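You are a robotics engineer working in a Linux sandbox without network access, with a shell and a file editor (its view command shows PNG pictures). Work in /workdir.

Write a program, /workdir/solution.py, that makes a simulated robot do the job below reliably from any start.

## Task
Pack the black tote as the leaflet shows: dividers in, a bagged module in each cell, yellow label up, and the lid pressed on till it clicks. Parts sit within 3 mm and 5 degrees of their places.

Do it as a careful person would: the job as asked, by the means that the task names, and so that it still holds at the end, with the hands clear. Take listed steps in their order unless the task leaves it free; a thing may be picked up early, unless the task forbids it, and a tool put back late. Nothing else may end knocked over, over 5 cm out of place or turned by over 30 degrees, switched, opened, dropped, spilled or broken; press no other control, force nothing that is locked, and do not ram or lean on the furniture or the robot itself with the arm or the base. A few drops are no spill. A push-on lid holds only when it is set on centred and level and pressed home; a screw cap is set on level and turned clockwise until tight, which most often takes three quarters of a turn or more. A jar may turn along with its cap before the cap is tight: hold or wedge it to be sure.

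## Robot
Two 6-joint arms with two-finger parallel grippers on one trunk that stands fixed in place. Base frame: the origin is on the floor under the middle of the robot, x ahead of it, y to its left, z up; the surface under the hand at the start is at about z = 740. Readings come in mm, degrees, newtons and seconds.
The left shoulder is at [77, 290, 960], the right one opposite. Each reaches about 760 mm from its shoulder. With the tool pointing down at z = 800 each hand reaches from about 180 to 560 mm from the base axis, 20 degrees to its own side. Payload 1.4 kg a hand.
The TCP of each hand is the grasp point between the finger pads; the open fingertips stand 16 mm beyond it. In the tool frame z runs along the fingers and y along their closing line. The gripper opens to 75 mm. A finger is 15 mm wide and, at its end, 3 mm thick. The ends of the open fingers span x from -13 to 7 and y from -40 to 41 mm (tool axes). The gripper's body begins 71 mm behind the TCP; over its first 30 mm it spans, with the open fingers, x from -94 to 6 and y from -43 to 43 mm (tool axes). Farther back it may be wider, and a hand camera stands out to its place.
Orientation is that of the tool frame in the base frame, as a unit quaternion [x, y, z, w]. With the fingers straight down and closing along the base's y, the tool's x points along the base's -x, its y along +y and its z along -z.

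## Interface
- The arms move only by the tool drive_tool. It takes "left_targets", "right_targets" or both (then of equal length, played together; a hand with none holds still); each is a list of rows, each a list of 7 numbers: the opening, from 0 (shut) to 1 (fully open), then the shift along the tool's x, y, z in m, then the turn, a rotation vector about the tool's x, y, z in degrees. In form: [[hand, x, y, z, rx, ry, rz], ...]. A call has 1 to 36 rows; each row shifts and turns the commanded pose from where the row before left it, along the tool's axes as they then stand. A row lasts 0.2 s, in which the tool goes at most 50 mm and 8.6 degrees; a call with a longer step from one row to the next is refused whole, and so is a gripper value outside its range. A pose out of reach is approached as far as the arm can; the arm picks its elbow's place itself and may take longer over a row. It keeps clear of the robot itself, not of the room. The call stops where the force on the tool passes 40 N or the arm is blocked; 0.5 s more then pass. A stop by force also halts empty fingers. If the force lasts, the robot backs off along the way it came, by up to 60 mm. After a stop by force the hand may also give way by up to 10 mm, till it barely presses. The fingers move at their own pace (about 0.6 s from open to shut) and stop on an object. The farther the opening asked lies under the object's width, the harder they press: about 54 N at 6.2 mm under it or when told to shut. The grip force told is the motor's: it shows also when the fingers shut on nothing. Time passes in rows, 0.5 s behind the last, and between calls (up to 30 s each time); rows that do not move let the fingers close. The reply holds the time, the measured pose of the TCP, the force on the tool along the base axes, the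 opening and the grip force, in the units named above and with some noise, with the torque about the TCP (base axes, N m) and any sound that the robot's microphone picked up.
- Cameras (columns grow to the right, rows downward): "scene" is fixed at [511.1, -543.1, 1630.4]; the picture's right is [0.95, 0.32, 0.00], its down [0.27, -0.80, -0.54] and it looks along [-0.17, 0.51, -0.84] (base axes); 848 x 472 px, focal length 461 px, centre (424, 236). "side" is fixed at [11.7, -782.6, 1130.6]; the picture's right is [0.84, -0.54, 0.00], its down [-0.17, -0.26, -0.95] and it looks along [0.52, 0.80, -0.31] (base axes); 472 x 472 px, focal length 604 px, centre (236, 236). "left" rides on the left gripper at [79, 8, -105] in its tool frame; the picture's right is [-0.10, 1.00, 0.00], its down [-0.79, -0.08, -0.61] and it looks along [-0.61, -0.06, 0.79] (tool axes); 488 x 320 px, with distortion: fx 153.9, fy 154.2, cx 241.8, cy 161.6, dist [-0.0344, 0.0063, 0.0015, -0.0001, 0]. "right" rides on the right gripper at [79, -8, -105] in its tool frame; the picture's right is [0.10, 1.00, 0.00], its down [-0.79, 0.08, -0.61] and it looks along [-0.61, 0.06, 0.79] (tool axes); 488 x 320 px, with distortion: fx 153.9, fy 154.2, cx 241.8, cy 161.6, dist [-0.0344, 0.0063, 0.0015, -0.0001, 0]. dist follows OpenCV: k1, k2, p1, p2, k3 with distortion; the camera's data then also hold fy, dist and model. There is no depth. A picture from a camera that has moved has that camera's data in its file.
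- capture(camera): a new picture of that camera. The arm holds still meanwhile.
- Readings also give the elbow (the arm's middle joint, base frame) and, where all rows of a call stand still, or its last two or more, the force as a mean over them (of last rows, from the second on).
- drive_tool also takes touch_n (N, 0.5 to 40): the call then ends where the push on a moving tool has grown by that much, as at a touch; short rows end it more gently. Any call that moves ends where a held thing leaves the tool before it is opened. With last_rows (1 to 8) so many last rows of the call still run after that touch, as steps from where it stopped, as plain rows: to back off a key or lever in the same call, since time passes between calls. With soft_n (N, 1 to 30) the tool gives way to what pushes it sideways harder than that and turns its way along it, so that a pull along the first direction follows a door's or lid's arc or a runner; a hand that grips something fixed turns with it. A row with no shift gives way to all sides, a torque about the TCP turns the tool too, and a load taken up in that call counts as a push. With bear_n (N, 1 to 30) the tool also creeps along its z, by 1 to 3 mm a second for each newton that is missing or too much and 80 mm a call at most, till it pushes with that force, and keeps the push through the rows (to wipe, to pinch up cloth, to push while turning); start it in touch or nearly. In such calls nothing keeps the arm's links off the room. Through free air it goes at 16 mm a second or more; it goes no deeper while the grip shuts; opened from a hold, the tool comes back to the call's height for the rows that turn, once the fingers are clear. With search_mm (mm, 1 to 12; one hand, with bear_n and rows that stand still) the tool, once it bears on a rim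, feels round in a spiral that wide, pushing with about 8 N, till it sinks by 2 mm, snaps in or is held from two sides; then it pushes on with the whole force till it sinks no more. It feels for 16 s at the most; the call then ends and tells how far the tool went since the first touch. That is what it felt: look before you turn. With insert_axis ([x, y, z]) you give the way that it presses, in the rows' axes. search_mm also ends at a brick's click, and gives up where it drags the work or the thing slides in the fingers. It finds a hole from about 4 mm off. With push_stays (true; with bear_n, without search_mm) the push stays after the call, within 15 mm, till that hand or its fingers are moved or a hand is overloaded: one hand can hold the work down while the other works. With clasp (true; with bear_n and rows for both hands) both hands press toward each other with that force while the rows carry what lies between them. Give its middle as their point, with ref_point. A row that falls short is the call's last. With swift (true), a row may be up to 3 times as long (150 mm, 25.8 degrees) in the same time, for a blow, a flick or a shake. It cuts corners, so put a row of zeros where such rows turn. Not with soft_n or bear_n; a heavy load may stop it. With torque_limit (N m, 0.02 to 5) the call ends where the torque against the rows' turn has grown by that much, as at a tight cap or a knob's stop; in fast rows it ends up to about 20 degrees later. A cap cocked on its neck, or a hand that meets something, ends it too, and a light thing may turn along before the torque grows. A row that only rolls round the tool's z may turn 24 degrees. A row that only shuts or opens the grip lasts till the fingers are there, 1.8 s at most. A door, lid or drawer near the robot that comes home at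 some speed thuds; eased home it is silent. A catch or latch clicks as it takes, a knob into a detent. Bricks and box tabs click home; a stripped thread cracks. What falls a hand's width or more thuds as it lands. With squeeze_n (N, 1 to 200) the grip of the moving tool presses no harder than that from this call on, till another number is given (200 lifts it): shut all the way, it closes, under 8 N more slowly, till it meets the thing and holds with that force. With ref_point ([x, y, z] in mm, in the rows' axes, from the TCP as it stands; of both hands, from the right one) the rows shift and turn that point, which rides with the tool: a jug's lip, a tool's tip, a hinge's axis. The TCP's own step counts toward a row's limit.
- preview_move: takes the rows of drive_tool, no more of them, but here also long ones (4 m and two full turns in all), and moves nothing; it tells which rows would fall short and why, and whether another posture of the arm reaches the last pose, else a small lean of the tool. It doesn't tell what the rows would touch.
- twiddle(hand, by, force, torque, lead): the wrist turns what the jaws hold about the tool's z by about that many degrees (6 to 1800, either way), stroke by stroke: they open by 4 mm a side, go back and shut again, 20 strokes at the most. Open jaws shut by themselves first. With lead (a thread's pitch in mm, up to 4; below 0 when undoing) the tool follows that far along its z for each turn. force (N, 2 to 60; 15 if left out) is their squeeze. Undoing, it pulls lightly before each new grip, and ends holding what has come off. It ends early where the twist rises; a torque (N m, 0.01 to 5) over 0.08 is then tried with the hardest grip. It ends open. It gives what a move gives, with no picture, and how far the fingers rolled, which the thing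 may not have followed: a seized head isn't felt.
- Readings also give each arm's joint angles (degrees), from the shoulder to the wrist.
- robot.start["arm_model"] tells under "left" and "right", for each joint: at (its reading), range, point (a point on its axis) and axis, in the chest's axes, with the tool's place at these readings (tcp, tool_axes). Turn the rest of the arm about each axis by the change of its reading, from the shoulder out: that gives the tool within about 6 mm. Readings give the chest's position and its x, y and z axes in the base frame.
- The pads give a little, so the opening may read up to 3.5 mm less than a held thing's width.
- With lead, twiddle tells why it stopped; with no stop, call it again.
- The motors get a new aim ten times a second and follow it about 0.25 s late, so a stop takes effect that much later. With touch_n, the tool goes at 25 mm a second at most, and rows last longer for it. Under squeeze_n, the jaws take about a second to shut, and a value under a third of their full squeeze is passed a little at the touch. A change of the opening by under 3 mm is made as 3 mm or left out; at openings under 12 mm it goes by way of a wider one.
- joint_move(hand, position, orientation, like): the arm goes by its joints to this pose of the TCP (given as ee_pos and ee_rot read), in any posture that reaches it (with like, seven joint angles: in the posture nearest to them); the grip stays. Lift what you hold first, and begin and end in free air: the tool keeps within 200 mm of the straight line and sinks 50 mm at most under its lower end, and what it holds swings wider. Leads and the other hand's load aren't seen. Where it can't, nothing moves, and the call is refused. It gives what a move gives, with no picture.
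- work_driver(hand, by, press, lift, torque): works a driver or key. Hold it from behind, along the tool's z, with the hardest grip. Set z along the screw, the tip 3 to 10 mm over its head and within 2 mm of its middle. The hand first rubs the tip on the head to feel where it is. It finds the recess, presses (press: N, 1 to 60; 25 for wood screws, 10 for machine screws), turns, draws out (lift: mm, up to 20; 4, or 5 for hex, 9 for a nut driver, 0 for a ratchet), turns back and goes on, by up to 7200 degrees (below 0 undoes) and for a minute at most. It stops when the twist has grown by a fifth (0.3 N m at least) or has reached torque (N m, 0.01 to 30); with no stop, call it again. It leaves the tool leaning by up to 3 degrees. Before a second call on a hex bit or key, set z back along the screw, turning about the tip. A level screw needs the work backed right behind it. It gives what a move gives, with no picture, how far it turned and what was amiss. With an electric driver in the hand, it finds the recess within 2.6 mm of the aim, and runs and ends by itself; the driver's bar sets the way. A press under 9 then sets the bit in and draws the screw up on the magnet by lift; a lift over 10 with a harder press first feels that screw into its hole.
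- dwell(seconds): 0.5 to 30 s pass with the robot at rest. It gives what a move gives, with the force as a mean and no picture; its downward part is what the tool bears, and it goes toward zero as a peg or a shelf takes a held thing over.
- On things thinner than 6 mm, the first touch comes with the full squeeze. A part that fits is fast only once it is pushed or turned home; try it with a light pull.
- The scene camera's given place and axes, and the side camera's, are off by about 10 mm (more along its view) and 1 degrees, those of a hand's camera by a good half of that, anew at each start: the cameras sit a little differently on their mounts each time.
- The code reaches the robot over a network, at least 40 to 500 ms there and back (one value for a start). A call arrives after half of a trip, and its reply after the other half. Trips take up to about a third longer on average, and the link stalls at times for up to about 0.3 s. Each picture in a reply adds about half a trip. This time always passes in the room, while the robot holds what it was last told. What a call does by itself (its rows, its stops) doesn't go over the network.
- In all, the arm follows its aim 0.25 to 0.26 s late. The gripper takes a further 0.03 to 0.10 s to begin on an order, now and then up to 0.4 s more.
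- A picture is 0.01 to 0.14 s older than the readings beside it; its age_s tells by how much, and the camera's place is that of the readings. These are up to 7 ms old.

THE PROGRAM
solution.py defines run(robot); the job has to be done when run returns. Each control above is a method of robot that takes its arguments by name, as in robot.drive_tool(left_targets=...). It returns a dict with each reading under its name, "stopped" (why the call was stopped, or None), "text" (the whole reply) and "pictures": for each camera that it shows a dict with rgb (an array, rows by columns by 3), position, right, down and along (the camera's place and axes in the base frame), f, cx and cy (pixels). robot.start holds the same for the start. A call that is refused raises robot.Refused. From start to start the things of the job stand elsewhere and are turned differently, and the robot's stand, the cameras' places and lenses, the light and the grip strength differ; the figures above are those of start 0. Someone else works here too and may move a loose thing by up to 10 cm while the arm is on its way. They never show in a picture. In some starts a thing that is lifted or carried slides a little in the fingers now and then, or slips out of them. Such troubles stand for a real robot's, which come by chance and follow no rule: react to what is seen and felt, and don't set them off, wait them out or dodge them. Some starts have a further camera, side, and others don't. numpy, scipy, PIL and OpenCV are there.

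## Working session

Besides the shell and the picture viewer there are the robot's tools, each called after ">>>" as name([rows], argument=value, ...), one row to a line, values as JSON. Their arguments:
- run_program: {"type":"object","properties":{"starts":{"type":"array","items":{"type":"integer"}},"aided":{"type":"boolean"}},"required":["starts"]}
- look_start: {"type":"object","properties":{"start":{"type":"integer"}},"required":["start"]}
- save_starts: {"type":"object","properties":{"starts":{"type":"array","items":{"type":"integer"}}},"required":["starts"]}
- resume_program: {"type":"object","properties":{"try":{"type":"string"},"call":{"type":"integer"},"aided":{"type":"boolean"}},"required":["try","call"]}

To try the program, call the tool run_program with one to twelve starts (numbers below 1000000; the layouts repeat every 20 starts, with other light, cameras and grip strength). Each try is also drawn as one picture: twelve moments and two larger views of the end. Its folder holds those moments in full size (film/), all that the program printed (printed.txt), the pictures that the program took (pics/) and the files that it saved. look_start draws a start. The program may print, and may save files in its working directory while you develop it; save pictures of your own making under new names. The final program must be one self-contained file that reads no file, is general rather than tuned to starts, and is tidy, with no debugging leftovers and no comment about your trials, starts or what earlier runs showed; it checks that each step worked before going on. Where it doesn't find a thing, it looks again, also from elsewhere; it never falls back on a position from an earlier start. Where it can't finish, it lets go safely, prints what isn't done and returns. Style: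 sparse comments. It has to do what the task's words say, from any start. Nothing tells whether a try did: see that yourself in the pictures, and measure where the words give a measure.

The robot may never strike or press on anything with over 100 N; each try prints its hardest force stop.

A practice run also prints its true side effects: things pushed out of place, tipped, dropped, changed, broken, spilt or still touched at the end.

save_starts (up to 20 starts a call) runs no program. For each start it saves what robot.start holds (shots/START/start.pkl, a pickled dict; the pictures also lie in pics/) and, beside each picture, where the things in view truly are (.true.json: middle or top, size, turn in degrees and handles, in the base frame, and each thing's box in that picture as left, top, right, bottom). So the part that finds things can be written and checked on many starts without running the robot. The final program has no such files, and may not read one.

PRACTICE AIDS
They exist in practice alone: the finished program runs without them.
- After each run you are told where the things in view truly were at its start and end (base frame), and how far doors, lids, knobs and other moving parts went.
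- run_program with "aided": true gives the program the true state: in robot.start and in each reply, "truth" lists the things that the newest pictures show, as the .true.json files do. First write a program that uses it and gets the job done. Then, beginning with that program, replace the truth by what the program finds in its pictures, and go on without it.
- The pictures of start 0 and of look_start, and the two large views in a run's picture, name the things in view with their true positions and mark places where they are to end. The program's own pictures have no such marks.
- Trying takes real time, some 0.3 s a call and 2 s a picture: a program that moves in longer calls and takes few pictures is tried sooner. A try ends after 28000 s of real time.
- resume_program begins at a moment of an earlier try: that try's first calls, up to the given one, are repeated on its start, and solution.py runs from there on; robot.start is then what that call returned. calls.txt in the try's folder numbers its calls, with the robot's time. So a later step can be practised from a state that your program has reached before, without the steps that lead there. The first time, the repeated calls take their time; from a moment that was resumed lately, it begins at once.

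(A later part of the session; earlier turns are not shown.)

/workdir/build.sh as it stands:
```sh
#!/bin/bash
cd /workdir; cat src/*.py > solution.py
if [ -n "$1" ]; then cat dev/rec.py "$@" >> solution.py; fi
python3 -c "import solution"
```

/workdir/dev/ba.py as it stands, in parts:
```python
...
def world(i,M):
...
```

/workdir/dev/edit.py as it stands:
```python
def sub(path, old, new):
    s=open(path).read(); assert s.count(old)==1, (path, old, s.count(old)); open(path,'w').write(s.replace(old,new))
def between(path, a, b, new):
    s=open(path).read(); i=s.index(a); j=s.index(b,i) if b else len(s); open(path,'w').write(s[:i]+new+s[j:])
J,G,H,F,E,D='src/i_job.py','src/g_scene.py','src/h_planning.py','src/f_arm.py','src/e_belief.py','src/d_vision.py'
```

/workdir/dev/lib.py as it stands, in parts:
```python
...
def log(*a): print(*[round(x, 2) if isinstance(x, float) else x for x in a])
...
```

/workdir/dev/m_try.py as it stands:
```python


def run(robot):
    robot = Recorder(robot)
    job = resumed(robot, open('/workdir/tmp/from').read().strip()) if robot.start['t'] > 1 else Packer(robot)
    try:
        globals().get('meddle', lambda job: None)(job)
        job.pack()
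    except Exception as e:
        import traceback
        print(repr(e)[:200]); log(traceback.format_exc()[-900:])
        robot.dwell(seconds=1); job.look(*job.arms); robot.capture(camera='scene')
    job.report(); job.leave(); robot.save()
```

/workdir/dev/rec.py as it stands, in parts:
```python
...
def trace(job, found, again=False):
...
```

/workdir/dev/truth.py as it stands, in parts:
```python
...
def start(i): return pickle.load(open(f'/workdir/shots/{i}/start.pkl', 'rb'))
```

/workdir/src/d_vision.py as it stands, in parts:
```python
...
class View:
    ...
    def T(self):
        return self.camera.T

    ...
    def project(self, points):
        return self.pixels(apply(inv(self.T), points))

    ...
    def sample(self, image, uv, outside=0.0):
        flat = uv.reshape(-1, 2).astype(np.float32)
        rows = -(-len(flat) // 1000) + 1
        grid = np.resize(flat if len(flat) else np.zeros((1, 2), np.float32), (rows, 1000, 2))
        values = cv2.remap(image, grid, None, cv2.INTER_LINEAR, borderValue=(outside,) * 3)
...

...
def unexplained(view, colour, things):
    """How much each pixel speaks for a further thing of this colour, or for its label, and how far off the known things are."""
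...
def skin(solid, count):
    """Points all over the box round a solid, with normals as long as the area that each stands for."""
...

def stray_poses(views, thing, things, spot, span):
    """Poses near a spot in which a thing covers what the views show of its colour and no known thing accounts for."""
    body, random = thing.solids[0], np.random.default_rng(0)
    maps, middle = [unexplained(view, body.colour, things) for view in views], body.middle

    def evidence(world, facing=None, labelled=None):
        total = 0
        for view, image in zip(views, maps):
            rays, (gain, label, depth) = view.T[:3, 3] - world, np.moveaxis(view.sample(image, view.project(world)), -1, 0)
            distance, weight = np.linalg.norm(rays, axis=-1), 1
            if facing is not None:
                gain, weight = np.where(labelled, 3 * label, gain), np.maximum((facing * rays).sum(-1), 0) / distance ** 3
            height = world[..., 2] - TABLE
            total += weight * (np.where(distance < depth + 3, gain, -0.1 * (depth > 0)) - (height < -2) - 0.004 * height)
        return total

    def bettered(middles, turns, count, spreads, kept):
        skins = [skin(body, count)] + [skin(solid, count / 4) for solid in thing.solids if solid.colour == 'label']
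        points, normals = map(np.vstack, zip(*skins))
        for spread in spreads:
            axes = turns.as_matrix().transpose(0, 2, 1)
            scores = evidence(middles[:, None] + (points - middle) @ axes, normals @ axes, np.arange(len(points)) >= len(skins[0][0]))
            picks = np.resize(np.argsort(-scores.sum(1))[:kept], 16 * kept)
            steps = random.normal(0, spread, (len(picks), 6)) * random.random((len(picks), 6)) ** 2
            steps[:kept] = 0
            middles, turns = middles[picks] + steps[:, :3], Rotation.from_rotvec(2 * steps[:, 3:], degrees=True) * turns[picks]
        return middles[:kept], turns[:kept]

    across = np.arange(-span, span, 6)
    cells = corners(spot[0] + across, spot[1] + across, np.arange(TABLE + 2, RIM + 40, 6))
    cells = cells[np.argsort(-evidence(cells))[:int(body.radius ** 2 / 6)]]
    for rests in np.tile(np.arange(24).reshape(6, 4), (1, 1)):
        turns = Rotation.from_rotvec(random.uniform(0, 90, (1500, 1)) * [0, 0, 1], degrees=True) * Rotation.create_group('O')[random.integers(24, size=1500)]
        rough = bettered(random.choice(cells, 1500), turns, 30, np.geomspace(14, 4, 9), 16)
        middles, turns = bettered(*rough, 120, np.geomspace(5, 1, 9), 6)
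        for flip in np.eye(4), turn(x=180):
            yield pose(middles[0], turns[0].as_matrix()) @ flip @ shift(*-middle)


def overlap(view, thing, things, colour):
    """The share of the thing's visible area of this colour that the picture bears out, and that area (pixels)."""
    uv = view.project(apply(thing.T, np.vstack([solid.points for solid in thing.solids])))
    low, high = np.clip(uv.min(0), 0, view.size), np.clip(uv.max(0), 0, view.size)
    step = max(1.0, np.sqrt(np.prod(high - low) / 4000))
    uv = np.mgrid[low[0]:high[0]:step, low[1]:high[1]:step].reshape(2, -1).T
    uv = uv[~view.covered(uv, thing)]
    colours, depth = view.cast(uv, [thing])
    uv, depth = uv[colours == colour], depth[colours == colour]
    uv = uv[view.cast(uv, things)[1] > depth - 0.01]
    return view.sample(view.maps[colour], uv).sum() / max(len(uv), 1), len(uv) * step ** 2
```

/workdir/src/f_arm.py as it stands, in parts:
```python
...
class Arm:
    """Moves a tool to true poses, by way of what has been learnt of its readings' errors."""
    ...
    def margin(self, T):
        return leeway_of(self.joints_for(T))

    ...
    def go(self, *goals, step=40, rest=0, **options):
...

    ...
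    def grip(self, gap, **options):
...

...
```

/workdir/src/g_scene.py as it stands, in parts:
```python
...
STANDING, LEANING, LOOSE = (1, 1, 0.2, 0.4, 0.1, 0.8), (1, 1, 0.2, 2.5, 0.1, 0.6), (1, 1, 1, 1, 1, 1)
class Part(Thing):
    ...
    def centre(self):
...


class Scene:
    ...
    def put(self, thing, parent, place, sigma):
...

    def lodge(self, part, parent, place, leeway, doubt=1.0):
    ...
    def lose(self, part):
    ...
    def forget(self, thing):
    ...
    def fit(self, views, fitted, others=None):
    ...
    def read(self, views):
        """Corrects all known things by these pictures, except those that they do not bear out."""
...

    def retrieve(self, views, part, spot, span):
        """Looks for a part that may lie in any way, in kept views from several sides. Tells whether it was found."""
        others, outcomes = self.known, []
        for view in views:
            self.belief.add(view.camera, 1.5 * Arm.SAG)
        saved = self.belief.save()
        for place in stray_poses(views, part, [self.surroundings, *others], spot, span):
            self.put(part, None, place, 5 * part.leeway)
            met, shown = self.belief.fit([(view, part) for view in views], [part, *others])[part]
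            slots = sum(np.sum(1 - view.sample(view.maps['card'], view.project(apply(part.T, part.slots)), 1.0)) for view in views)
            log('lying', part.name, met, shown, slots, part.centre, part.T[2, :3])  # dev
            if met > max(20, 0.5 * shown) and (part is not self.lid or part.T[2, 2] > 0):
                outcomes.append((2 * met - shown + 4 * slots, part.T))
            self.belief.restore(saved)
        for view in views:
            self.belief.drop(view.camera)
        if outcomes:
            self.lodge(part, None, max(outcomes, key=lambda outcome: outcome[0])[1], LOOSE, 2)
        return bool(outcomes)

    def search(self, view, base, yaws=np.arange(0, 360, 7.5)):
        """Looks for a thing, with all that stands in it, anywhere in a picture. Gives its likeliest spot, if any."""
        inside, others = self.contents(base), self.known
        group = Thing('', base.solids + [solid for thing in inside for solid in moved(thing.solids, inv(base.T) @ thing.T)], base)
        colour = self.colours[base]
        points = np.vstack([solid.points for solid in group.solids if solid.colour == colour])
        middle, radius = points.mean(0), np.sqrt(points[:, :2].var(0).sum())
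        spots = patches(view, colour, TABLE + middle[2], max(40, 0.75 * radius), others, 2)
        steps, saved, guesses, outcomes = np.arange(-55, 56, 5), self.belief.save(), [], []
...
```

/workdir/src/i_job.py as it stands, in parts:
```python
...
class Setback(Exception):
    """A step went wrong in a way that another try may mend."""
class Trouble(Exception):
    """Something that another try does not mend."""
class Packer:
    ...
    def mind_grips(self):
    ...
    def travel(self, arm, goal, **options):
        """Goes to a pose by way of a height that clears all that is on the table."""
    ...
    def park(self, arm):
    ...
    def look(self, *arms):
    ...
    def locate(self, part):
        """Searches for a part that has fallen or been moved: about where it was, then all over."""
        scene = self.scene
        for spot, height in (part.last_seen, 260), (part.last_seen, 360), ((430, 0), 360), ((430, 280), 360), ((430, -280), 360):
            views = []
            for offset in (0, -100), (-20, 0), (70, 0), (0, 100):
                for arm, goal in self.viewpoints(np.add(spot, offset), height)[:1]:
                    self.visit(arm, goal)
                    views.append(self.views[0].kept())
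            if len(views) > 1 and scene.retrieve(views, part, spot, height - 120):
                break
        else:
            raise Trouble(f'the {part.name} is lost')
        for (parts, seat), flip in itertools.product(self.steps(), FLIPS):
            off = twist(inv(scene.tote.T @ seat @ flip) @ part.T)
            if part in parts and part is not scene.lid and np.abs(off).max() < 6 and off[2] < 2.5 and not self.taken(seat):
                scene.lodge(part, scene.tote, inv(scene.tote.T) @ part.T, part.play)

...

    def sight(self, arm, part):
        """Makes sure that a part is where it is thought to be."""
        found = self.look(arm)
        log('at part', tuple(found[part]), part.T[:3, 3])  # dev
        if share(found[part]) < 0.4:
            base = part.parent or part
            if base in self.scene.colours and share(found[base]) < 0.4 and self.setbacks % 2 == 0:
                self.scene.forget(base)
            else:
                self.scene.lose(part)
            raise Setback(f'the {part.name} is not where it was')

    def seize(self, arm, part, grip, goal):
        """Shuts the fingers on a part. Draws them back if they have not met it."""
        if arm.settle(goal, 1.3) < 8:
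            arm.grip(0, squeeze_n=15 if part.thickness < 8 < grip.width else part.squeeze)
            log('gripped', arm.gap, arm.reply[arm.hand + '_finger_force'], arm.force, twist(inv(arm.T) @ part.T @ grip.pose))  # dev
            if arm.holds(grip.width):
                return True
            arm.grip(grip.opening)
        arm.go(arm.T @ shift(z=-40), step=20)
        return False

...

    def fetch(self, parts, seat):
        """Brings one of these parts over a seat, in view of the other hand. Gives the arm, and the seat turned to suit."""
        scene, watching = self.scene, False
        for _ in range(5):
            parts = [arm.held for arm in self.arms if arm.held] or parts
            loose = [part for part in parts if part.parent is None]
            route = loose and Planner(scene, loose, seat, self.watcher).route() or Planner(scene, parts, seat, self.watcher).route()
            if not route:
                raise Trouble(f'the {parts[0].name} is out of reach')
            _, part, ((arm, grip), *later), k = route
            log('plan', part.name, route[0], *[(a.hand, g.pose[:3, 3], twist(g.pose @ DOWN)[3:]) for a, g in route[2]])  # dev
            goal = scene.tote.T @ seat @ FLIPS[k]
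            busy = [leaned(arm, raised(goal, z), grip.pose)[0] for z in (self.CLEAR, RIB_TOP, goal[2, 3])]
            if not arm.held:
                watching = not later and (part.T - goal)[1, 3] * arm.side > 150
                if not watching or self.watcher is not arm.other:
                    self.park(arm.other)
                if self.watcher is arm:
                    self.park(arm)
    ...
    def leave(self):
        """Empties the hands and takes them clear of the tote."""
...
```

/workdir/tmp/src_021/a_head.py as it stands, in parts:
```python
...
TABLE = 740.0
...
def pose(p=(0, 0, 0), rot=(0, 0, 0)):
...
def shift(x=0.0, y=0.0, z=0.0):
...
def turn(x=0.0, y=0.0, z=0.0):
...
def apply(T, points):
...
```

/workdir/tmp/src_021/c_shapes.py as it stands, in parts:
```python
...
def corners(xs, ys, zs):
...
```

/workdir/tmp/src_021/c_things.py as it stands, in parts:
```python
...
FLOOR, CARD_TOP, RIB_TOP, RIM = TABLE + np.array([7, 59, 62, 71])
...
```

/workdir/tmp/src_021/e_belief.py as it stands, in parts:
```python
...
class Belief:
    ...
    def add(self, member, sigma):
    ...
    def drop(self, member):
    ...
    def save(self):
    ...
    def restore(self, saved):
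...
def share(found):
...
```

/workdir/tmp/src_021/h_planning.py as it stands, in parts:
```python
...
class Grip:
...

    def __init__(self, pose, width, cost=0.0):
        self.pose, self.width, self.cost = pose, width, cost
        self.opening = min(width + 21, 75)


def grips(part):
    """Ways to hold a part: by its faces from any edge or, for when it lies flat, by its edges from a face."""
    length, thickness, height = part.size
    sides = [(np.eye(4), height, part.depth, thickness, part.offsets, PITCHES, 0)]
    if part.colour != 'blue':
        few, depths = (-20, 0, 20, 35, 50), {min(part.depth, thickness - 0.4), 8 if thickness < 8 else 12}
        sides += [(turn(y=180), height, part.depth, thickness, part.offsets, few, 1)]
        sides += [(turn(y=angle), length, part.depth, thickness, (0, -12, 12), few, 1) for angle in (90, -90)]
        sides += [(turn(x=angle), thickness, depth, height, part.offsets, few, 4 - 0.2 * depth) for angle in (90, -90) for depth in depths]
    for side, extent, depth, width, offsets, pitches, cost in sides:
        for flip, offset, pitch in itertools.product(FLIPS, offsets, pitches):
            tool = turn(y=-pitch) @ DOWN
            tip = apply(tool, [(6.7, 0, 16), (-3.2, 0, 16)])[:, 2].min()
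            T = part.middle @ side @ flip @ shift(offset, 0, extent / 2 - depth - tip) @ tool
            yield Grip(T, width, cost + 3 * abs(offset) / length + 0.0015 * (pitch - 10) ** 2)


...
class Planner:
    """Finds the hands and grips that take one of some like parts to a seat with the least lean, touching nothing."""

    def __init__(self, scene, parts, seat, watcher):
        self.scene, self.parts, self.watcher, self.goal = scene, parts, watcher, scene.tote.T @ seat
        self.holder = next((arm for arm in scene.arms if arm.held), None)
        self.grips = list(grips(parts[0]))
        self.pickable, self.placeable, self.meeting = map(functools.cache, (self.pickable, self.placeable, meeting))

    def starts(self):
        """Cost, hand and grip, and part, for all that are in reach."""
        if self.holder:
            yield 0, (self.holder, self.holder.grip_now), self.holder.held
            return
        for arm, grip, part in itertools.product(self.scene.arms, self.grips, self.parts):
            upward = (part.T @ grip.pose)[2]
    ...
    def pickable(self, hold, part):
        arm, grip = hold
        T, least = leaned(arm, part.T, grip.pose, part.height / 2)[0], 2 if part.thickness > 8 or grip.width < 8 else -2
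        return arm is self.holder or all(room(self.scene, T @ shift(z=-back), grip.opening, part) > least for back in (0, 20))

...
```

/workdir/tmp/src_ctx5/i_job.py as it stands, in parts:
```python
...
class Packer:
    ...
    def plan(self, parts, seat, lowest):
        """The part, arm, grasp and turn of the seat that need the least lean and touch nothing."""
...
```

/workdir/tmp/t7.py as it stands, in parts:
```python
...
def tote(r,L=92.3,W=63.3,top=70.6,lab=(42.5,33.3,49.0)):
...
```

```bash
cd /workdir && cat > /tmp/e1.py <<'EOF'
from edit import *
sub(D, '''    for rests in np.tile(np.arange(24).reshape(6, 4), (1, 1)):
        turns = Rotation.from_rotvec(random.uniform(0, 90, (1500, 1)) * [0, 0, 1], degrees=True) * Rotation.create_group('O')[random.integers(24, size=1500)]
''', '''    for rest in [(0, 0)] * 3 + [(45, 0), (90, 0), (90, 0), (0, 90), (180, 0)]:
        angles = np.c_[random.normal(rest, 10, (1500, 2)), random.uniform(0, 360, 1500)]
        turns = Rotation.from_euler('xyz', angles, degrees=True)
''')
EOF
PYTHONPATH=dev python3 /tmp/e1.py; python3 dev/t_locate.py 021_start0:25:41 -v; python3 dev/t_stray.py 021_start0:41
```

```text
lying long divider 407 486 0.0 [502.6  227.81 773.52] [ 0.01 -0.71  0.7 ]
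lying long divider 313 443 0.0 [505.37 226.06 764.63] [ 0.01  0.76 -0.65]
lying long divider 397 486 0.0 [502.84 228.06 773.78] [-0.01 -0.71  0.71]
lying long divider 307 442 0.0 [505.91 227.   765.39] [-0.01  0.76 -0.65]
lying long divider 393 487 0.06104046 [502.67 227.47 774.21] [0.02 0.7  0.71]
lying long divider 321 448 0.0 [504.22 226.78 768.48] [ 0.02 -0.73 -0.68]
lying long divider 397 487 0.0 [503.05 227.48 775.34] [0.   0.69 0.72]
lying long divider 326 450 0.0 [503.73 227.22 770.96] [ 0.   -0.72 -0.7 ]
lying long divider 307 449 0.0 [505.47 226.32 770.83] [-0.    0.72 -0.69]
lying long divider 396 486 0.0 [503.79 227.32 776.04] [-0.   -0.69  0.73]
lying long divider 399 486 0.019770741 [502.7  227.98 773.43] [0.01 0.71 0.7 ]
lying long divider 308 442 0.0 [505.88 226.82 764.57] [ 0.01 -0.76 -0.65]
lying long divider 336 463 0.0 [503.76 226.52 774.48] [-0.03  0.71 -0.71]
lying long divider 395 508 0.035972357 [502.49 225.95 778.63] [-0.03 -0.67  0.74]
lying long divider 321 456 0.0 [504.52 226.39 772.91] [-0.02  0.71 -0.7 ]
lying long divider 394 499 0.08615333 [503.21 226.59 776.99] [-0.02 -0.68  0.73]
start0 25 long divider err [-5.4 -3.2  5.5] tilt 45 true 32 8s
lying long divider 0 0 0.0 [299.11 382.25 758.7 ] [0.   0.4  0.92]
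lying long divider 0 0 0.0 [298.05 382.33 756.26] [ 0.   -0.4  -0.92]
lying long divider 0 0 0.0 [340.   388.67 759.51] [-0.   -0.26  0.97]
lying long divider 0 0 0.0 [339.31 388.71 756.93] [-0.    0.26 -0.97]
lying long divider 0 0 0.0 [315.57 353.8  750.98] [0.   0.33 0.94]
lying long divider 0 0 0.0 [314.69 353.85 748.46] [ 0.   -0.33 -0.94]
lying long divider 0 116 12.0 [645.82 184.17 753.63] [-0.    0.69  0.72]
lying long divider 0 113 12.0 [647.66 184.25 751.71] [-0.   -0.69 -0.72]
lying long divider 0 0 0.0 [322.52 366.32 737.59] [ 0.    1.   -0.03]
lying long divider 0 0 0.0 [325.15 365.91 737.68] [ 0.   -1.    0.03]
lying long divider 0 0 0.0 [316.51 377.87 737.4 ] [-0.    1.    0.04]
lying long divider 0 0 0.0 [313.93 378.54 737.3 ] [-0.   -1.   -0.04]
lying long divider 0 0 0.0 [335.51 386.26 756.52] [ 0.06 -0.28  0.96]
lying long divider 0 0 0.0 [334.77 386.13 753.96] [ 0.06  0.28 -0.96]
lying long divider 0 0 0.0 [291.76 371.11 759.02] [-0.   -0.44 -0.9 ]
lying long divider 0 0 0.0 [292.92 371.   761.42] [-0.    0.44  0.9 ]
start0 25 long divider NOT FOUND
lying module 160 369 0.0 [ 426.15 -252.12  781.45] [ 0.05 -0.91  0.41]
lying module 179 336 0.0 [ 429.43 -251.72  775.23] [ 0.07  0.89 -0.44]
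lying module 166 374 0.0 [ 426.1  -251.94  782.5 ] [-0.06  0.91  0.4 ]
lying module 180 322 0.0 [ 428.95 -251.51  777.06] [-0.07 -0.9  -0.43]
lying module 173 420 0.0 [ 427.87 -252.42  779.88] [-0.15  0.87  0.46]
lying module 179 337 0.0 [ 429.84 -252.53  777.16] [-0.12 -0.87 -0.47]
lying module 159 375 0.0 [ 426.6  -251.96  782.04] [-0.09  0.9   0.42]
lying module 181 339 0.0 [ 429.34 -251.59  777.43] [-0.08 -0.89 -0.45]
lying module 157 376 0.0 [ 426.86 -252.29  780.77] [-0.1   0.9   0.42]
lying module 179 339 0.0 [ 429.66 -252.18  776.06] [-0.08 -0.89 -0.45]
lying module 162 374 0.0 [ 426.88 -252.35  780.76] [-0.11  0.9   0.42]
lying module 180 321 0.0 [ 429.47 -252.18  776.04] [-0.08 -0.9  -0.44]
lying module 105 321 0.0 [ 427.33 -251.58  788.27] [-0.03 -0.98 -0.17]
lying module 154 371 0.0 [ 426.17 -251.45  787.45] [-0.03  0.98  0.19]
lying module 180 321 0.0 [ 430.87 -252.18  773.67] [ 0.04  0.9  -0.43]
lying module 166 371 0.0 [ 429.59 -252.97  775.69] [ 0.08 -0.9   0.43]
start0 41 module err [0.5 1.8 1. ] tilt 116 true 21 11s
lying module 0 0 0.0 [ 319.12 -348.81  719.06] [ 0.17 -0.29  0.94]
lying module 0 0 0.0 [ 319.12 -348.81  719.06] [ 0.17  0.29 -0.94]
lying module 0 0 0.0 [ 326.06 -344.7   718.55] [ 0.16 -0.27  0.95]
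lying module 0 0 0.0 [ 326.06 -344.7   718.55] [ 0.16  0.27 -0.95]
lying module 0 0 0.0 [ 295.46 -368.32  722.47] [ 0.21 -0.38  0.9 ]
lying module 0 0 0.0 [ 295.46 -368.32  722.47] [ 0.21  0.38 -0.9 ]
lying module 0 0 0.0 [ 334.25 -383.52  724.04] [-0.3   0.25  0.92]
lying module 0 0 0.0 [ 334.25 -383.52  724.04] [-0.3  -0.25 -0.92]
lying module 0 0 0.0 [ 319.02 -419.    737.42] [-0.02  0.95 -0.32]
lying module 0 0 0.0 [ 319.02 -419.    737.42] [-0.02 -0.95  0.32]
lying module 0 0 0.0 [ 312.99 -381.98  736.52] [-0.    0.95  0.32]
lying module 0 0 0.0 [ 312.99 -381.98  736.52] [-0.   -0.95 -0.32]
lying module 0 0 0.0 [ 323.62 -379.71  723.48] [-0.27  0.31  0.91]
lying module 0 0 0.0 [ 323.62 -379.71  723.48] [-0.27 -0.31 -0.91]
lying module 0 0 0.0 [ 314.19 -319.52  715.97] [ 0.08  0.3  -0.95]
lying module 0 0 0.0 [ 314.19 -319.52  715.97] [ 0.08 -0.3   0.95]
start0 41 module NOT FOUND
[('nest', 0, (np.int64(313), np.int64(320))), ('tote', 1, (np.int64(248), np.int64(302))), ('lid', 2, (np.int64(191), np.int64(232))), ('divider holder', 3, (np.int64(73), np.int64(81))), ('short divider', 4, (np.int64(325), np.int64(365))), ('long divider', 5, (np.int64(308), np.int64(315))), ('long divider', 6, (np.int64(9), np.int64(16))), ('long divider', 7, (np.int64(171), np.int64(185))), ('bag holder', 8, (np.int64(249), np.int64(282))), ('module', 9, (np.int64(241), np.int64(243))), ('module', 10, (np.int64(273), np.int64(275))), ('module', 11, (np.int64(147), np.int64(147))), ('module', 12, (np.int64(17), np.int64(17))), ('module', 14, (np.int64(14), np.int64(254))), ('module', 15, (np.int64(165), np.int64(165))), ('module', 16, (np.int64(0), np.int64(0)))]
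[('bagged module', [334.0, -283.0, 774.0], -73.0, 0), ('bagged module', [386.0, -268.0, 774.0], -73.0, 0), ('bagged module', [429.0, -254.0, 775.0], -73.0, 21), ('bagged module', [454.0, -242.0, 775.0], -73.0, 22), ('bagged module', [364.0, -383.0, 774.0], -73.0, 0), ('bagged module', [416.0, -367.0, 774.0], -73.0, 0), ('bagged module', [468.0, -351.0, 774.0], -73.0, 0), ('bagged module', [519.0, -335.0, 774.0], -73.0, 0)]
later []
[ 413.37 -259.68  769.9 ] [0.01 0.11 0.99]
```

View /tmp/a.png

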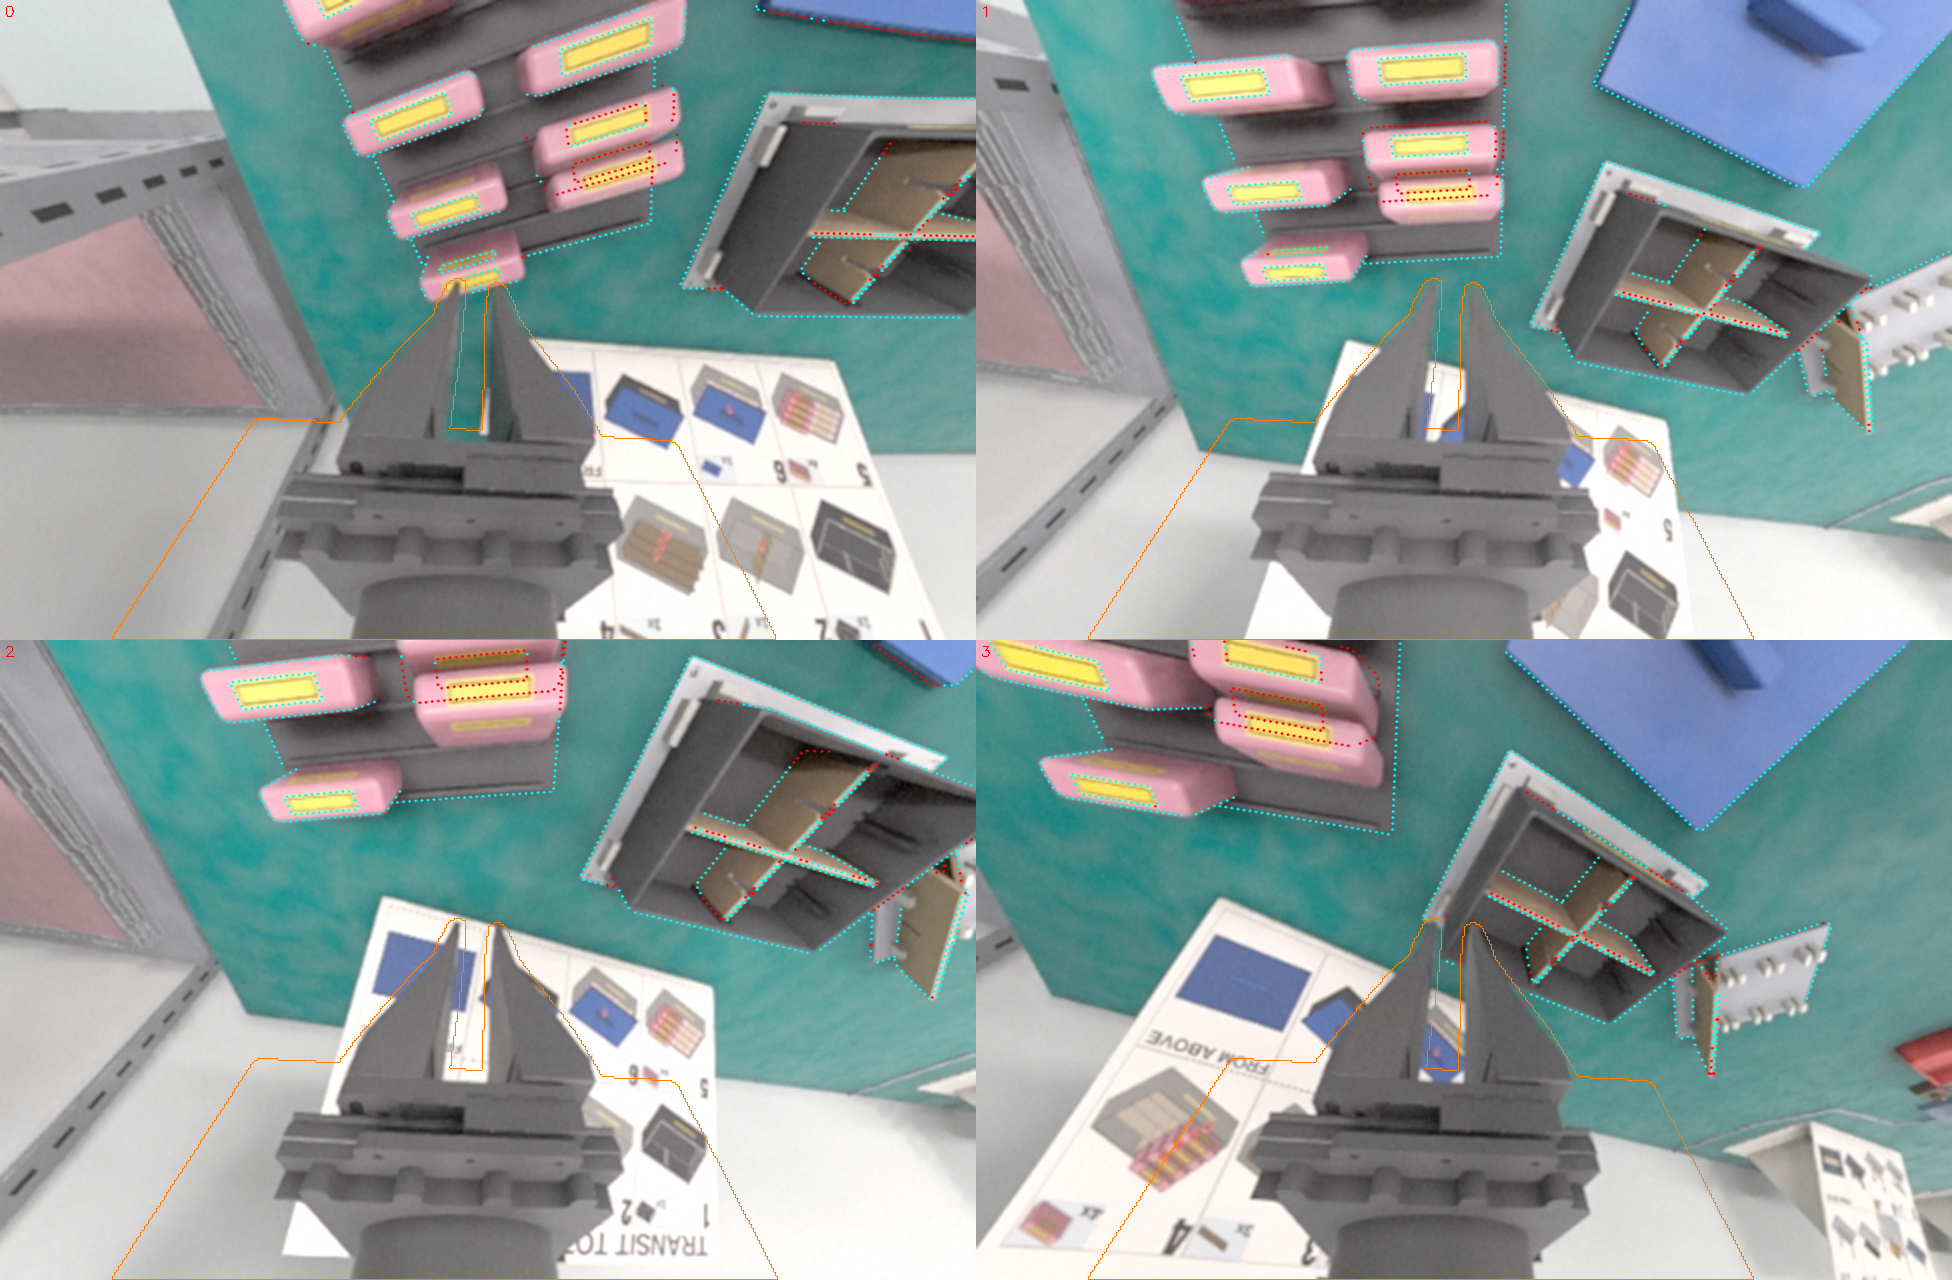

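```bash
cd /workdir && cat > /tmp/e1.py <<'EOF'
from edit import *
sub(D, '''                gain, weight = np.where(labelled, 3 * label, gain), np.maximum((facing * rays).sum(-1), 0) / distance ** 3
''', '''                gain = np.where(labelled, 3 * label, np.minimum(gain, 0.2 if labelled.any() else 1))
                weight = np.maximum((facing * rays).sum(-1), 0) / distance ** 3
''')
EOF
PYTHONPATH=dev python3 /tmp/e1.py; (python3 dev/t_locate.py 021_start12:42:66 > /tmp/o1 &  python3 dev/t_locate.py 021_start0:41 -v > /tmp/o2; wait; cat /tmp/o1 /tmp/o2); grep -l "slipped out" runs/*/log.txt | while read f; do echo $f $(grep -c MEDDLE $f); grep "slipped out" $f | head -5; done
```

```text
start12 42 module err [-7.4  1.1 -3.2] tilt 1 true 0 11s
start12 66 module err [-5.4  1.8  0.1] tilt 72 true 90 10s
lying module 218 294 0.0 [ 442.   -247.69  773.  ] [0.06 0.22 0.97]
lying module 96 167 0.0 [ 441.88 -246.87  773.3 ] [ 0.05 -0.21 -0.98]
lying module 225 296 0.0 [ 442.64 -245.65  771.  ] [-0.01  0.25  0.97]
lying module 91 150 0.0 [ 444.35 -245.07  771.37] [-0.01 -0.26 -0.97]
lying module 227 299 0.0 [ 442.47 -245.8   772.62] [ 0.01 -0.25  0.97]
lying module 119 188 0.0 [ 445.27 -244.7   773.9 ] [ 0.01  0.35 -0.94]
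lying module 225 297 0.0 [ 442.39 -247.1   772.89] [0.04 0.24 0.97]
lying module 92 163 0.0 [ 443.94 -245.83  773.51] [ 0.04 -0.25 -0.97]
lying module 148 370 0.0 [ 427.43 -253.84  777.11] [-0.15  0.9   0.4 ]
lying module 178 321 0.0 [ 429.58 -252.83  772.38] [-0.15 -0.9  -0.4 ]
lying module 152 334 0.0 [ 428.62 -254.05  774.38] [-0.21  0.89  0.41]
lying module 164 286 0.0 [ 429.36 -253.46  773.77] [-0.22 -0.89 -0.41]
lying module 110 304 0.0 [ 428.87 -253.17  765.86] [-0.09  0.99 -0.09]
lying module 115 332 0.0 [ 428.46 -251.74  765.63] [-0.09 -0.99  0.1 ]
lying module 149 350 0.0 [ 427.5  -253.89  776.01] [-0.25  0.89  0.38]
lying module 166 292 0.0 [ 428.91 -251.09  771.25] [-0.22 -0.9  -0.38]
start0 41 module err [-11.5  -3.8  -2.4] tilt 14 true 22 12s
lying module 183 215 0.0 [ 418.17 -258.3   770.2 ] [0.02 0.25 0.97]
lying module 85 109 0.0 [ 418.04 -258.42  775.17] [ 0.05 -0.24 -0.97]
lying module 186 215 0.0 [ 418.41 -258.7   771.08] [0.03 0.28 0.96]
lying module 81 93 0.0 [ 418.34 -258.38  775.26] [ 0.06 -0.25 -0.97]
lying module 168 183 0.0 [ 417.48 -258.54  770.74] [-0.02 -0.23  0.97]
lying module 79 104 0.0 [ 416.7  -258.06  774.22] [-0.02  0.18 -0.98]
lying module 182 214 0.0 [ 417.83 -257.84  770.46] [-0.01 -0.24  0.97]
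lying module 85 113 0.0 [ 416.82 -257.52  773.82] [ 0.01  0.19 -0.98]
lying module 84 224 0.0 [ 429.05 -252.59  767.04] [-0.11  0.99 -0.08]
lying module 117 201 0.0 [ 430.86 -250.75  769.3 ] [-0.05 -0.99  0.14]
lying module 85 225 0.0 [ 430.89 -253.21  761.05] [ 0.19  0.96 -0.21]
lying module 81 182 0.0 [ 428.96 -251.58  768.03] [ 0.13 -0.98  0.13]
lying module 20 85 0.0 [ 415.94 -241.75  719.7 ] [-0.99  0.09 -0.06]
lying module 17 84 0.0 [ 415.64 -241.31  717.17] [-0.99 -0.08  0.06]
lying module 25 40 0.0 [ 413.69 -253.52  724.42] [-0.    0.08 -1.  ]
lying module 86 173 0.0 [ 418.39 -255.82  725.11] [-0.02 -0.09  1.  ]
start0 41 module err [-10.6  -4.7  -3.9] tilt 17 true 21 24s
runs/020_start168/log.txt 0
p121 SETBACK the module slipped out
runs/020_start28/log.txt 0
p95 SETBACK the module slipped out
runs/021_start0/log.txt 3
p5 SETBACK the short divider slipped out
p21 SETBACK the long divider slipped out
p37 SETBACK the module slipped out
runs/021_start12/log.txt 5
p6 SETBACK the short divider slipped out
p22 SETBACK the long divider slipped out
p38 SETBACK the module slipped out
p62 SETBACK the module slipped out
p86 SETBACK the lid slipped out
runs/021_start26/log.txt 2
p5 SETBACK the short divider slipped out
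p27 SETBACK the long divider slipped out
<run_path>.Trouble: the long divider slipped out
runs/021_start3/log.txt 1
p5 SETBACK the short divider slipped out
p11 SETBACK the short divider slipped out
```

```bash
cd /workdir && cat > /tmp/e1.py <<'EOF'
from edit import *
between(D, 'def stray_poses(', 'def overlap(', '''def stray_poses(views, thing, things, spot, span):
    """Poses near a spot in which a thing covers what the views show of its colour and no known thing accounts for."""
    body, random = thing.solids[0], np.random.default_rng(0)
    maps = [unexplained(view, body.colour, things) for view in views]

    def evidence(world, facing=None, labelled=False, worth=1):
        total = 0
        for view, image in zip(views, maps):
            rays, (gain, label, depth) = view.T[:3, 3] - world, np.moveaxis(view.sample(image, view.project(world)), -1, 0)
            distance, height = np.linalg.norm(rays, axis=-1), world[..., 2] - TABLE
            weight = 1 if facing is None else np.maximum((facing * rays).sum(-1), 0) / distance ** 3
            gain = np.where(distance < depth + 3, np.where(labelled, 3 * label, np.minimum(gain, worth)), -0.1 * (depth > 0))
            total += weight * (gain - (height < -2) - 0.004 * height)
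        return total

    def bettered(middles, turns, worth, count, spreads, kept):
        skins = [skin(body, count)] + [skin(solid, count / 4) for solid in thing.solids if solid.colour == 'label']
        points, normals = map(np.vstack, zip(*skins))
        labelled = np.arange(len(points)) >= len(skins[0][0])
        for spread in spreads:
            axes = turns.as_matrix().transpose(0, 2, 1)
            scores = evidence(middles[:, None] + (points - body.middle) @ axes, normals @ axes, labelled, worth).sum(1)
            picks = np.resize(np.argsort(-scores)[:kept], 16 * kept)
            steps = random.normal(0, spread, (len(picks), 6)) * random.random((len(picks), 6)) ** 2
            steps[:kept] = 0
            middles, turns = middles[picks] + steps[:, :3], Rotation.from_rotvec(2 * steps[:, 3:], degrees=True) * turns[picks]
        return middles[:kept], turns[:kept]

    across = np.arange(-span, span, 6)
    cells = corners(spot[0] + across, spot[1] + across, np.arange(TABLE + 2, RIM + 40, 6))
    cells = cells[np.argsort(-evidence(cells))[:int(body.radius ** 2 / 6)]]
    # where like things touch, the area covered says little, so it is given less worth in half of the trials
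    for rest, worth in itertools.product([(0, 0), (30, 0), (90, 0), (0, 90), (180, 0)], (1, 0.2)):
        turns = Rotation.from_euler('xyz', np.c_[random.normal(rest, 10, (1500, 2)), random.uniform(0, 360, 1500)], degrees=True)
        rough = bettered(random.choice(cells, 1500), turns, worth, 30, np.geomspace(14, 4, 9), 16)
        middles, turns = bettered(*rough, worth, 120, np.geomspace(5, 1, 9), 6)
        for flip in np.eye(4), turn(x=180):
            yield pose(middles[0], turns[0].as_matrix()) @ flip @ shift(*-body.middle)


''')
between(G, '    def retrieve(', '    def search(', '''    def retrieve(self, views, part, spot, span):
        """Looks for a part that may lie in any way, in kept views from several sides. Tells whether it was found."""
        others, outcomes = self.known, []
        for view in views:
            self.belief.add(view.camera, 1.5 * Arm.SAG)
        saved = self.belief.save()
        for place in stray_poses(views, part, [self.surroundings, *others], spot, span):
            for _ in range(2):
                self.put(part, None, place, 5 * part.leeway)
                (met, shown), place = self.belief.fit([(view, part) for view in views], [part, *others])[part], part.T
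                self.belief.restore(saved)
            slots = sum(np.sum(1 - view.sample(view.maps['card'], view.project(apply(place, part.slots)), 1.0)) for view in views)
            log('lying', part.name, met, shown, slots, part.centre, part.T[2, :3])  # dev
            if met > max(20, 0.5 * shown) and (part is not self.lid or place[2, 2] > 0):
                outcomes.append((shown - 2 * met - 4 * slots, place))
        for view in views:
            self.belief.drop(view.camera)
        if outcomes:
            self.lodge(part, None, min(outcomes, key=cheapest)[1], LOOSE, 2)
        return bool(outcomes)

''')
EOF
PYTHONPATH=dev python3 /tmp/e1.py; (python3 dev/t_locate.py 021_start12 021_start26 > /tmp/o1 &  python3 dev/t_locate.py 021_start0:9:25:41:54 021_start3:9:15:21 > /tmp/o2; wait; cat /tmp/o1 /tmp/o2); grep -A12 "slipped out" runs/020_start168/log.txt | cut -c1-170;  grep -A12 "slipped out" runs/020_start28/log.txt | cut -c1-170
```

```text
start12 10 short divider err [-8.5  3.6 -0.2] tilt 10 true 10 11s
start12 26 long divider err [-8.   3.3  1.2] tilt 6 true 6 13s
start12 42 module err [-7.4  1.4 -5. ] tilt 2 true 0 19s
start12 66 module err [-7.3  1.  -0.1] tilt 87 true 90 17s
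start12 90 lid err [-9.1  3.   0.5] tilt 4 true 0 14s
start12 96 lid err [-8.2  2.   3. ] tilt 2 true 0 14s
start12 105 lid err [-7.4  4.2 -0.1] tilt 4 true 0 14s
start12 113 lid err [-7.4  3.3 -1.4] tilt 3 true 0 14s
start26 9 short divider err [-12.    4.6  -0.6] tilt 2 true 0 14s
start26 25 long divider err [-10.7   5.9  -0.2] tilt 9 true 9 14s
start0 9 short divider err [-5.7 -1.7 -1.7] tilt 10 true 10 11s
start0 25 long divider err [-5.2 -3.1  5.8] tilt 44 true 32 16s
start0 25 long divider NOT FOUND
start0 41 module err [-8.5 -2.7 -0.8] tilt 22 true 22 21s
start0 41 module err [-9. -3. -1.] tilt 21 true 21 42s
start0 54 module err [-10.5  -4.8  -2.3] tilt 16 true 21 20s
start0 54 module err [-9.  -3.4 -0.3] tilt 22 true 22 39s
start3 9 short divider err [-2.5  2.8  0. ] tilt 118 true 119 18s
start3 15 short divider err [-0.9  1.7  4.3] tilt 91 true 90 11s
start3 21 short divider err [-0.2  1.9  5.1] tilt 91 true 90 14s
p121 SETBACK the module slipped out
p121 Traceback (most recent call last):
  File "solution.py", line 1636, in run
    job.pack()
    ~~~~~~~~^^
  File "solution.py", line 1537, in pack
    self.recover()
    ~~~~~~~~~~~~^^
  File "solution.py", line 1272, in recover
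    self.locate(thing)
    ~~~~~~~~~~~^^^^^^^
  File "solution.py", line 1247, in locate
    raise Trouble(f'the {part.name} is lost')
p95 SETBACK the module slipped out
p95 Traceback (most recent call last):
  File "solution.py", line 1636, in run
    job.pack()
    ~~~~~~~~^^
  File "solution.py", line 1537, in pack
    self.recover()
    ~~~~~~~~~~~~^^
  File "solution.py", line 1272, in recover
    self.locate(thing)
    ~~~~~~~~~~~^^^^^^^
  File "solution.py", line 1247, in locate
    raise Trouble(f'the {part.name} is lost')
```

```bash
cd /workdir && cat > /tmp/q.py <<'EOF'
import pickle,glob,re,numpy as np
for f in sorted(glob.glob('runs/0[12]*/trace.pkl')):
    if f<'runs/017': continue
    TR=pickle.load(open(f,'rb')); txt=open(f.replace('trace.pkl','log.txt')).read()
    ps={int(m) for m in re.findall(r'^p(\d+) at part',txt,re.M)}
    out=[]
    for p in sorted(ps):
        t=TR[p]; tote=[x for x in t['things'] if x[0]==1]
        for k,T,h,fo in t['things']:
            if k in (0,1,3,8) or h: continue
            if tote and np.linalg.norm((T-tote[0][1])[:2,3])<80: continue
            if fo[1]>30 and fo[0]/fo[1]<0.4: out.append((p,k,fo))
    print(f[5:-10],len(ps),out[:14])
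EOF
python3 /tmp/q.py
```

```text
017_start104 26 []
017_start17 8 [(4, 5, (21, 133)), (4, 6, (17, 124)), (5, 4, (21, 59)), (5, 5, (4, 124)), (5, 6, (1, 135)), (5, 7, (53, 180)), (7, 5, (21, 136)), (7, 6, (18, 122)), (8, 5, (8, 123)), (8, 6, (2, 133)), (8, 7, (63, 187)), (67, 5, (11, 62)), (67, 7, (43, 126)), (69, 5, (8, 68))]
017_start26 26 [(48, 12, (17, 52))]
017_start34 26 []
018_start17 6 [(5, 5, (18, 52)), (30, 5, (13, 46)), (32, 5, (14, 53))]
018_start26 26 []
018_start28 26 []
018_start29 26 []
019_start0 2 []
020_start168 20 []
020_start17 26 []
020_start28 16 []
020_start41 12 []
021_start0 13 [(50, 13, (18, 83)), (50, 14, (21, 56)), (71, 13, (19, 68)), (84, 13, (19, 83))]
021_start12 29 [(98, 2, (52, 137)), (106, 2, (16, 115))]
021_start26 8 []
021_start3 16 []
```

```bash
cd /workdir && cat > /tmp/e1.py <<'EOF'
from edit import *
sub(G, "if met > max(20, 0.5 * shown) and (part is not self.lid or place[2, 2] > 0):", "if met > max(50, 0.5 * shown) and part.centre[2] > TABLE - 4 and (part is not self.lid or place[2, 2] > 0):")
sub(H, '''    def __init__(self, pose, width, cost=0.0):
        self.pose, self.width, self.cost = pose, width, cost
        self.opening = min(width + 21, 75)


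def grips(part):''', '''    def __init__(self, pose, width, cost=0.0, spare=21):
        self.pose, self.width, self.cost = pose, width, cost
        self.opening = min(width + spare, 75)


def grips(part, spare):''')
sub(H, "0.0015 * (pitch - 10) ** 2)", "0.0015 * (pitch - 10) ** 2, spare)")
sub(H, '''    """Finds the hands and grips that take one of some like parts to a seat with the least lean, touching nothing."""

    def __init__(self, scene, parts, seat, watcher):
        self.scene, self.parts, self.watcher, self.goal = scene, parts, watcher, scene.tote.T @ seat
        self.holder = next((arm for arm in scene.arms if arm.held), None)
        self.grips = list(grips(parts[0]))
''', '''    """Finds the hands and grips that take one of some like parts to a seat with the least lean.

    They touch nothing else, unless it is tight: then a finger may edge in between the part and what it leans on.
    """

    def __init__(self, scene, parts, seat, watcher, tight):
        self.scene, self.parts, self.watcher, self.goal = scene, parts, watcher, scene.tote.T @ seat
        self.holder = next((arm for arm in scene.arms if arm.held), None)
        self.grips, self.least = list(grips(parts[0], 7 if tight else 21)), -6 if tight else 2
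''')
sub(H, "2 if part.thickness > 8 or grip.width < 8 else -2", "self.least - 4 * (part.thickness < 8 < grip.width)")
sub(J, '''        scene = self.scene
        for spot, height in (part.last_seen, 260), (part.last_seen, 360), ((430, 0), 360), ((430, 280), 360), ((430, -280), 360):
''', '''        scene = self.scene
        for spot, height in (part.last_seen, 260), (part.last_seen, 360), ((430, 0), 360), ((430, 280), 360), ((430, -280), 360):
''')
sub(J, '''        else:
            raise Trouble(f'the {part.name} is lost')
''', '''        else:
            return
''')
between(J, '    def sight(', '    def seize(', '''    def sight(self, arm, part):
        """Makes sure that a part is where it is thought to be and, after a mishap, that its neighbours are."""
        scene, found = self.scene, self.look(arm)
        log('at part', tuple(found[part]), part.T[:3, 3])  # dev
        if share(found[part]) < 0.4:
            base = part.parent or part
            if base in scene.colours and share(found[base]) < 0.4 and self.setbacks % 2 == 0:
                scene.forget(base)
            else:
                scene.lose(part)
            raise Setback(f'the {part.name} is not where it was')
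        for other in scene.known if self.setbacks % 2 else ():
            if other.solids[0].colour == part.colour and other.parent is not scene.tote and found[other][1] > 50 and share(found[other]) < 0.3:
                scene.lose(other)
                raise Setback(f'a {other.name} has been knocked')

''')
sub(J, '''            loose = [part for part in parts if part.parent is None]
            route = loose and Planner(scene, loose, seat, self.watcher).route() or Planner(scene, parts, seat, self.watcher).route()
            if not route:
                raise Trouble(f'the {parts[0].name} is out of reach')
            _, part, ((arm, grip), *later), k = route
''', '''            route = self.plan(parts, seat)
            _, part, ((arm, grip), *later), k = route
''')
sub(J, '''    def fetch(self, parts, seat):
''', '''    def plan(self, parts, seat):
        """A route for one of these parts; fallen ones come first."""
        at_hand = [part for part in parts if part in self.scene.known]
        fallen = [part for part in at_hand if part.parent is None]
        for some, tight in (fallen, False), (at_hand, False), (at_hand, True):
            route = some and Planner(self.scene, some, seat, self.watcher, tight).route()
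            if route:
                return route
        raise Trouble(f'the {parts[0].name} is {"out of reach" if at_hand else "lost"}')

    def fetch(self, parts, seat):
''')
EOF
PYTHONPATH=dev python3 /tmp/e1.py; cat > dev/m_meddle.py <<'EOF'


def meddle(job):
    rng = np.random.default_rng(int(abs(job.robot.start['left_ee_pos'][0]) * 10) + 1); sc = job.scene
    steps, pick, dropped, pack = list(job.steps()), job.pick, set(), job.pack
    state = {}
    def dropping(arm, part, grip, meanwhile):
        pick(arm, part, grip, meanwhile)
        if state['k'] in dropped: return
        dropped.add(state['k']); variant = rng.choice([0, 0, 0, 1, 2]); log('MEDDLE', part.name, variant)
        if variant == 0: arm.go(shift(z=-rng.uniform(5, 25)) @ arm.T)
        if variant == 1: arm.go(arm.T @ shift(y=14) @ turn(z=8))
        if variant == 2:
            others = np.array([t.T[:2, 3] for t in sc.known if t is not part]); low = shift(*-part.centre[:2]) @ arm.T
            spot = max(corners(range(280, 481, 40), range(-400, 401, 40), (0,)), key=lambda s: min(np.linalg.norm(others - s[:2], axis=1).min(), 190) + 10 * min(arm.margin(shift(*s) @ low), 10) - 0.05 * np.linalg.norm(s[:2] - part.centre[:2]))
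            job.park(arm.other); job.travel(arm, shift(*spot) @ low @ turn(x=6))
        arm.grip(arm.width + 12); job.mind_grips()
    job.pick = dropping
    def packing():
        for k in (0, 2, 1, 6, 9, 5, 12):
            state['k'] = k; job.steps = lambda: [steps[k]]
            try: pack()
            except Trouble as e:
                print('STEP', k, 'FAILED', e); log('STEP', k, 'FAILED', e); job.leave()
                for t in sc.all:
                    if getattr(t, 'last_seen', None) is not None: t.last_seen, t.parent = None, sc.bag_holder
    job.pack = packing
EOF
./build.sh dev/m_try.py dev/m_meddle.py
```

```text
(no output)
```

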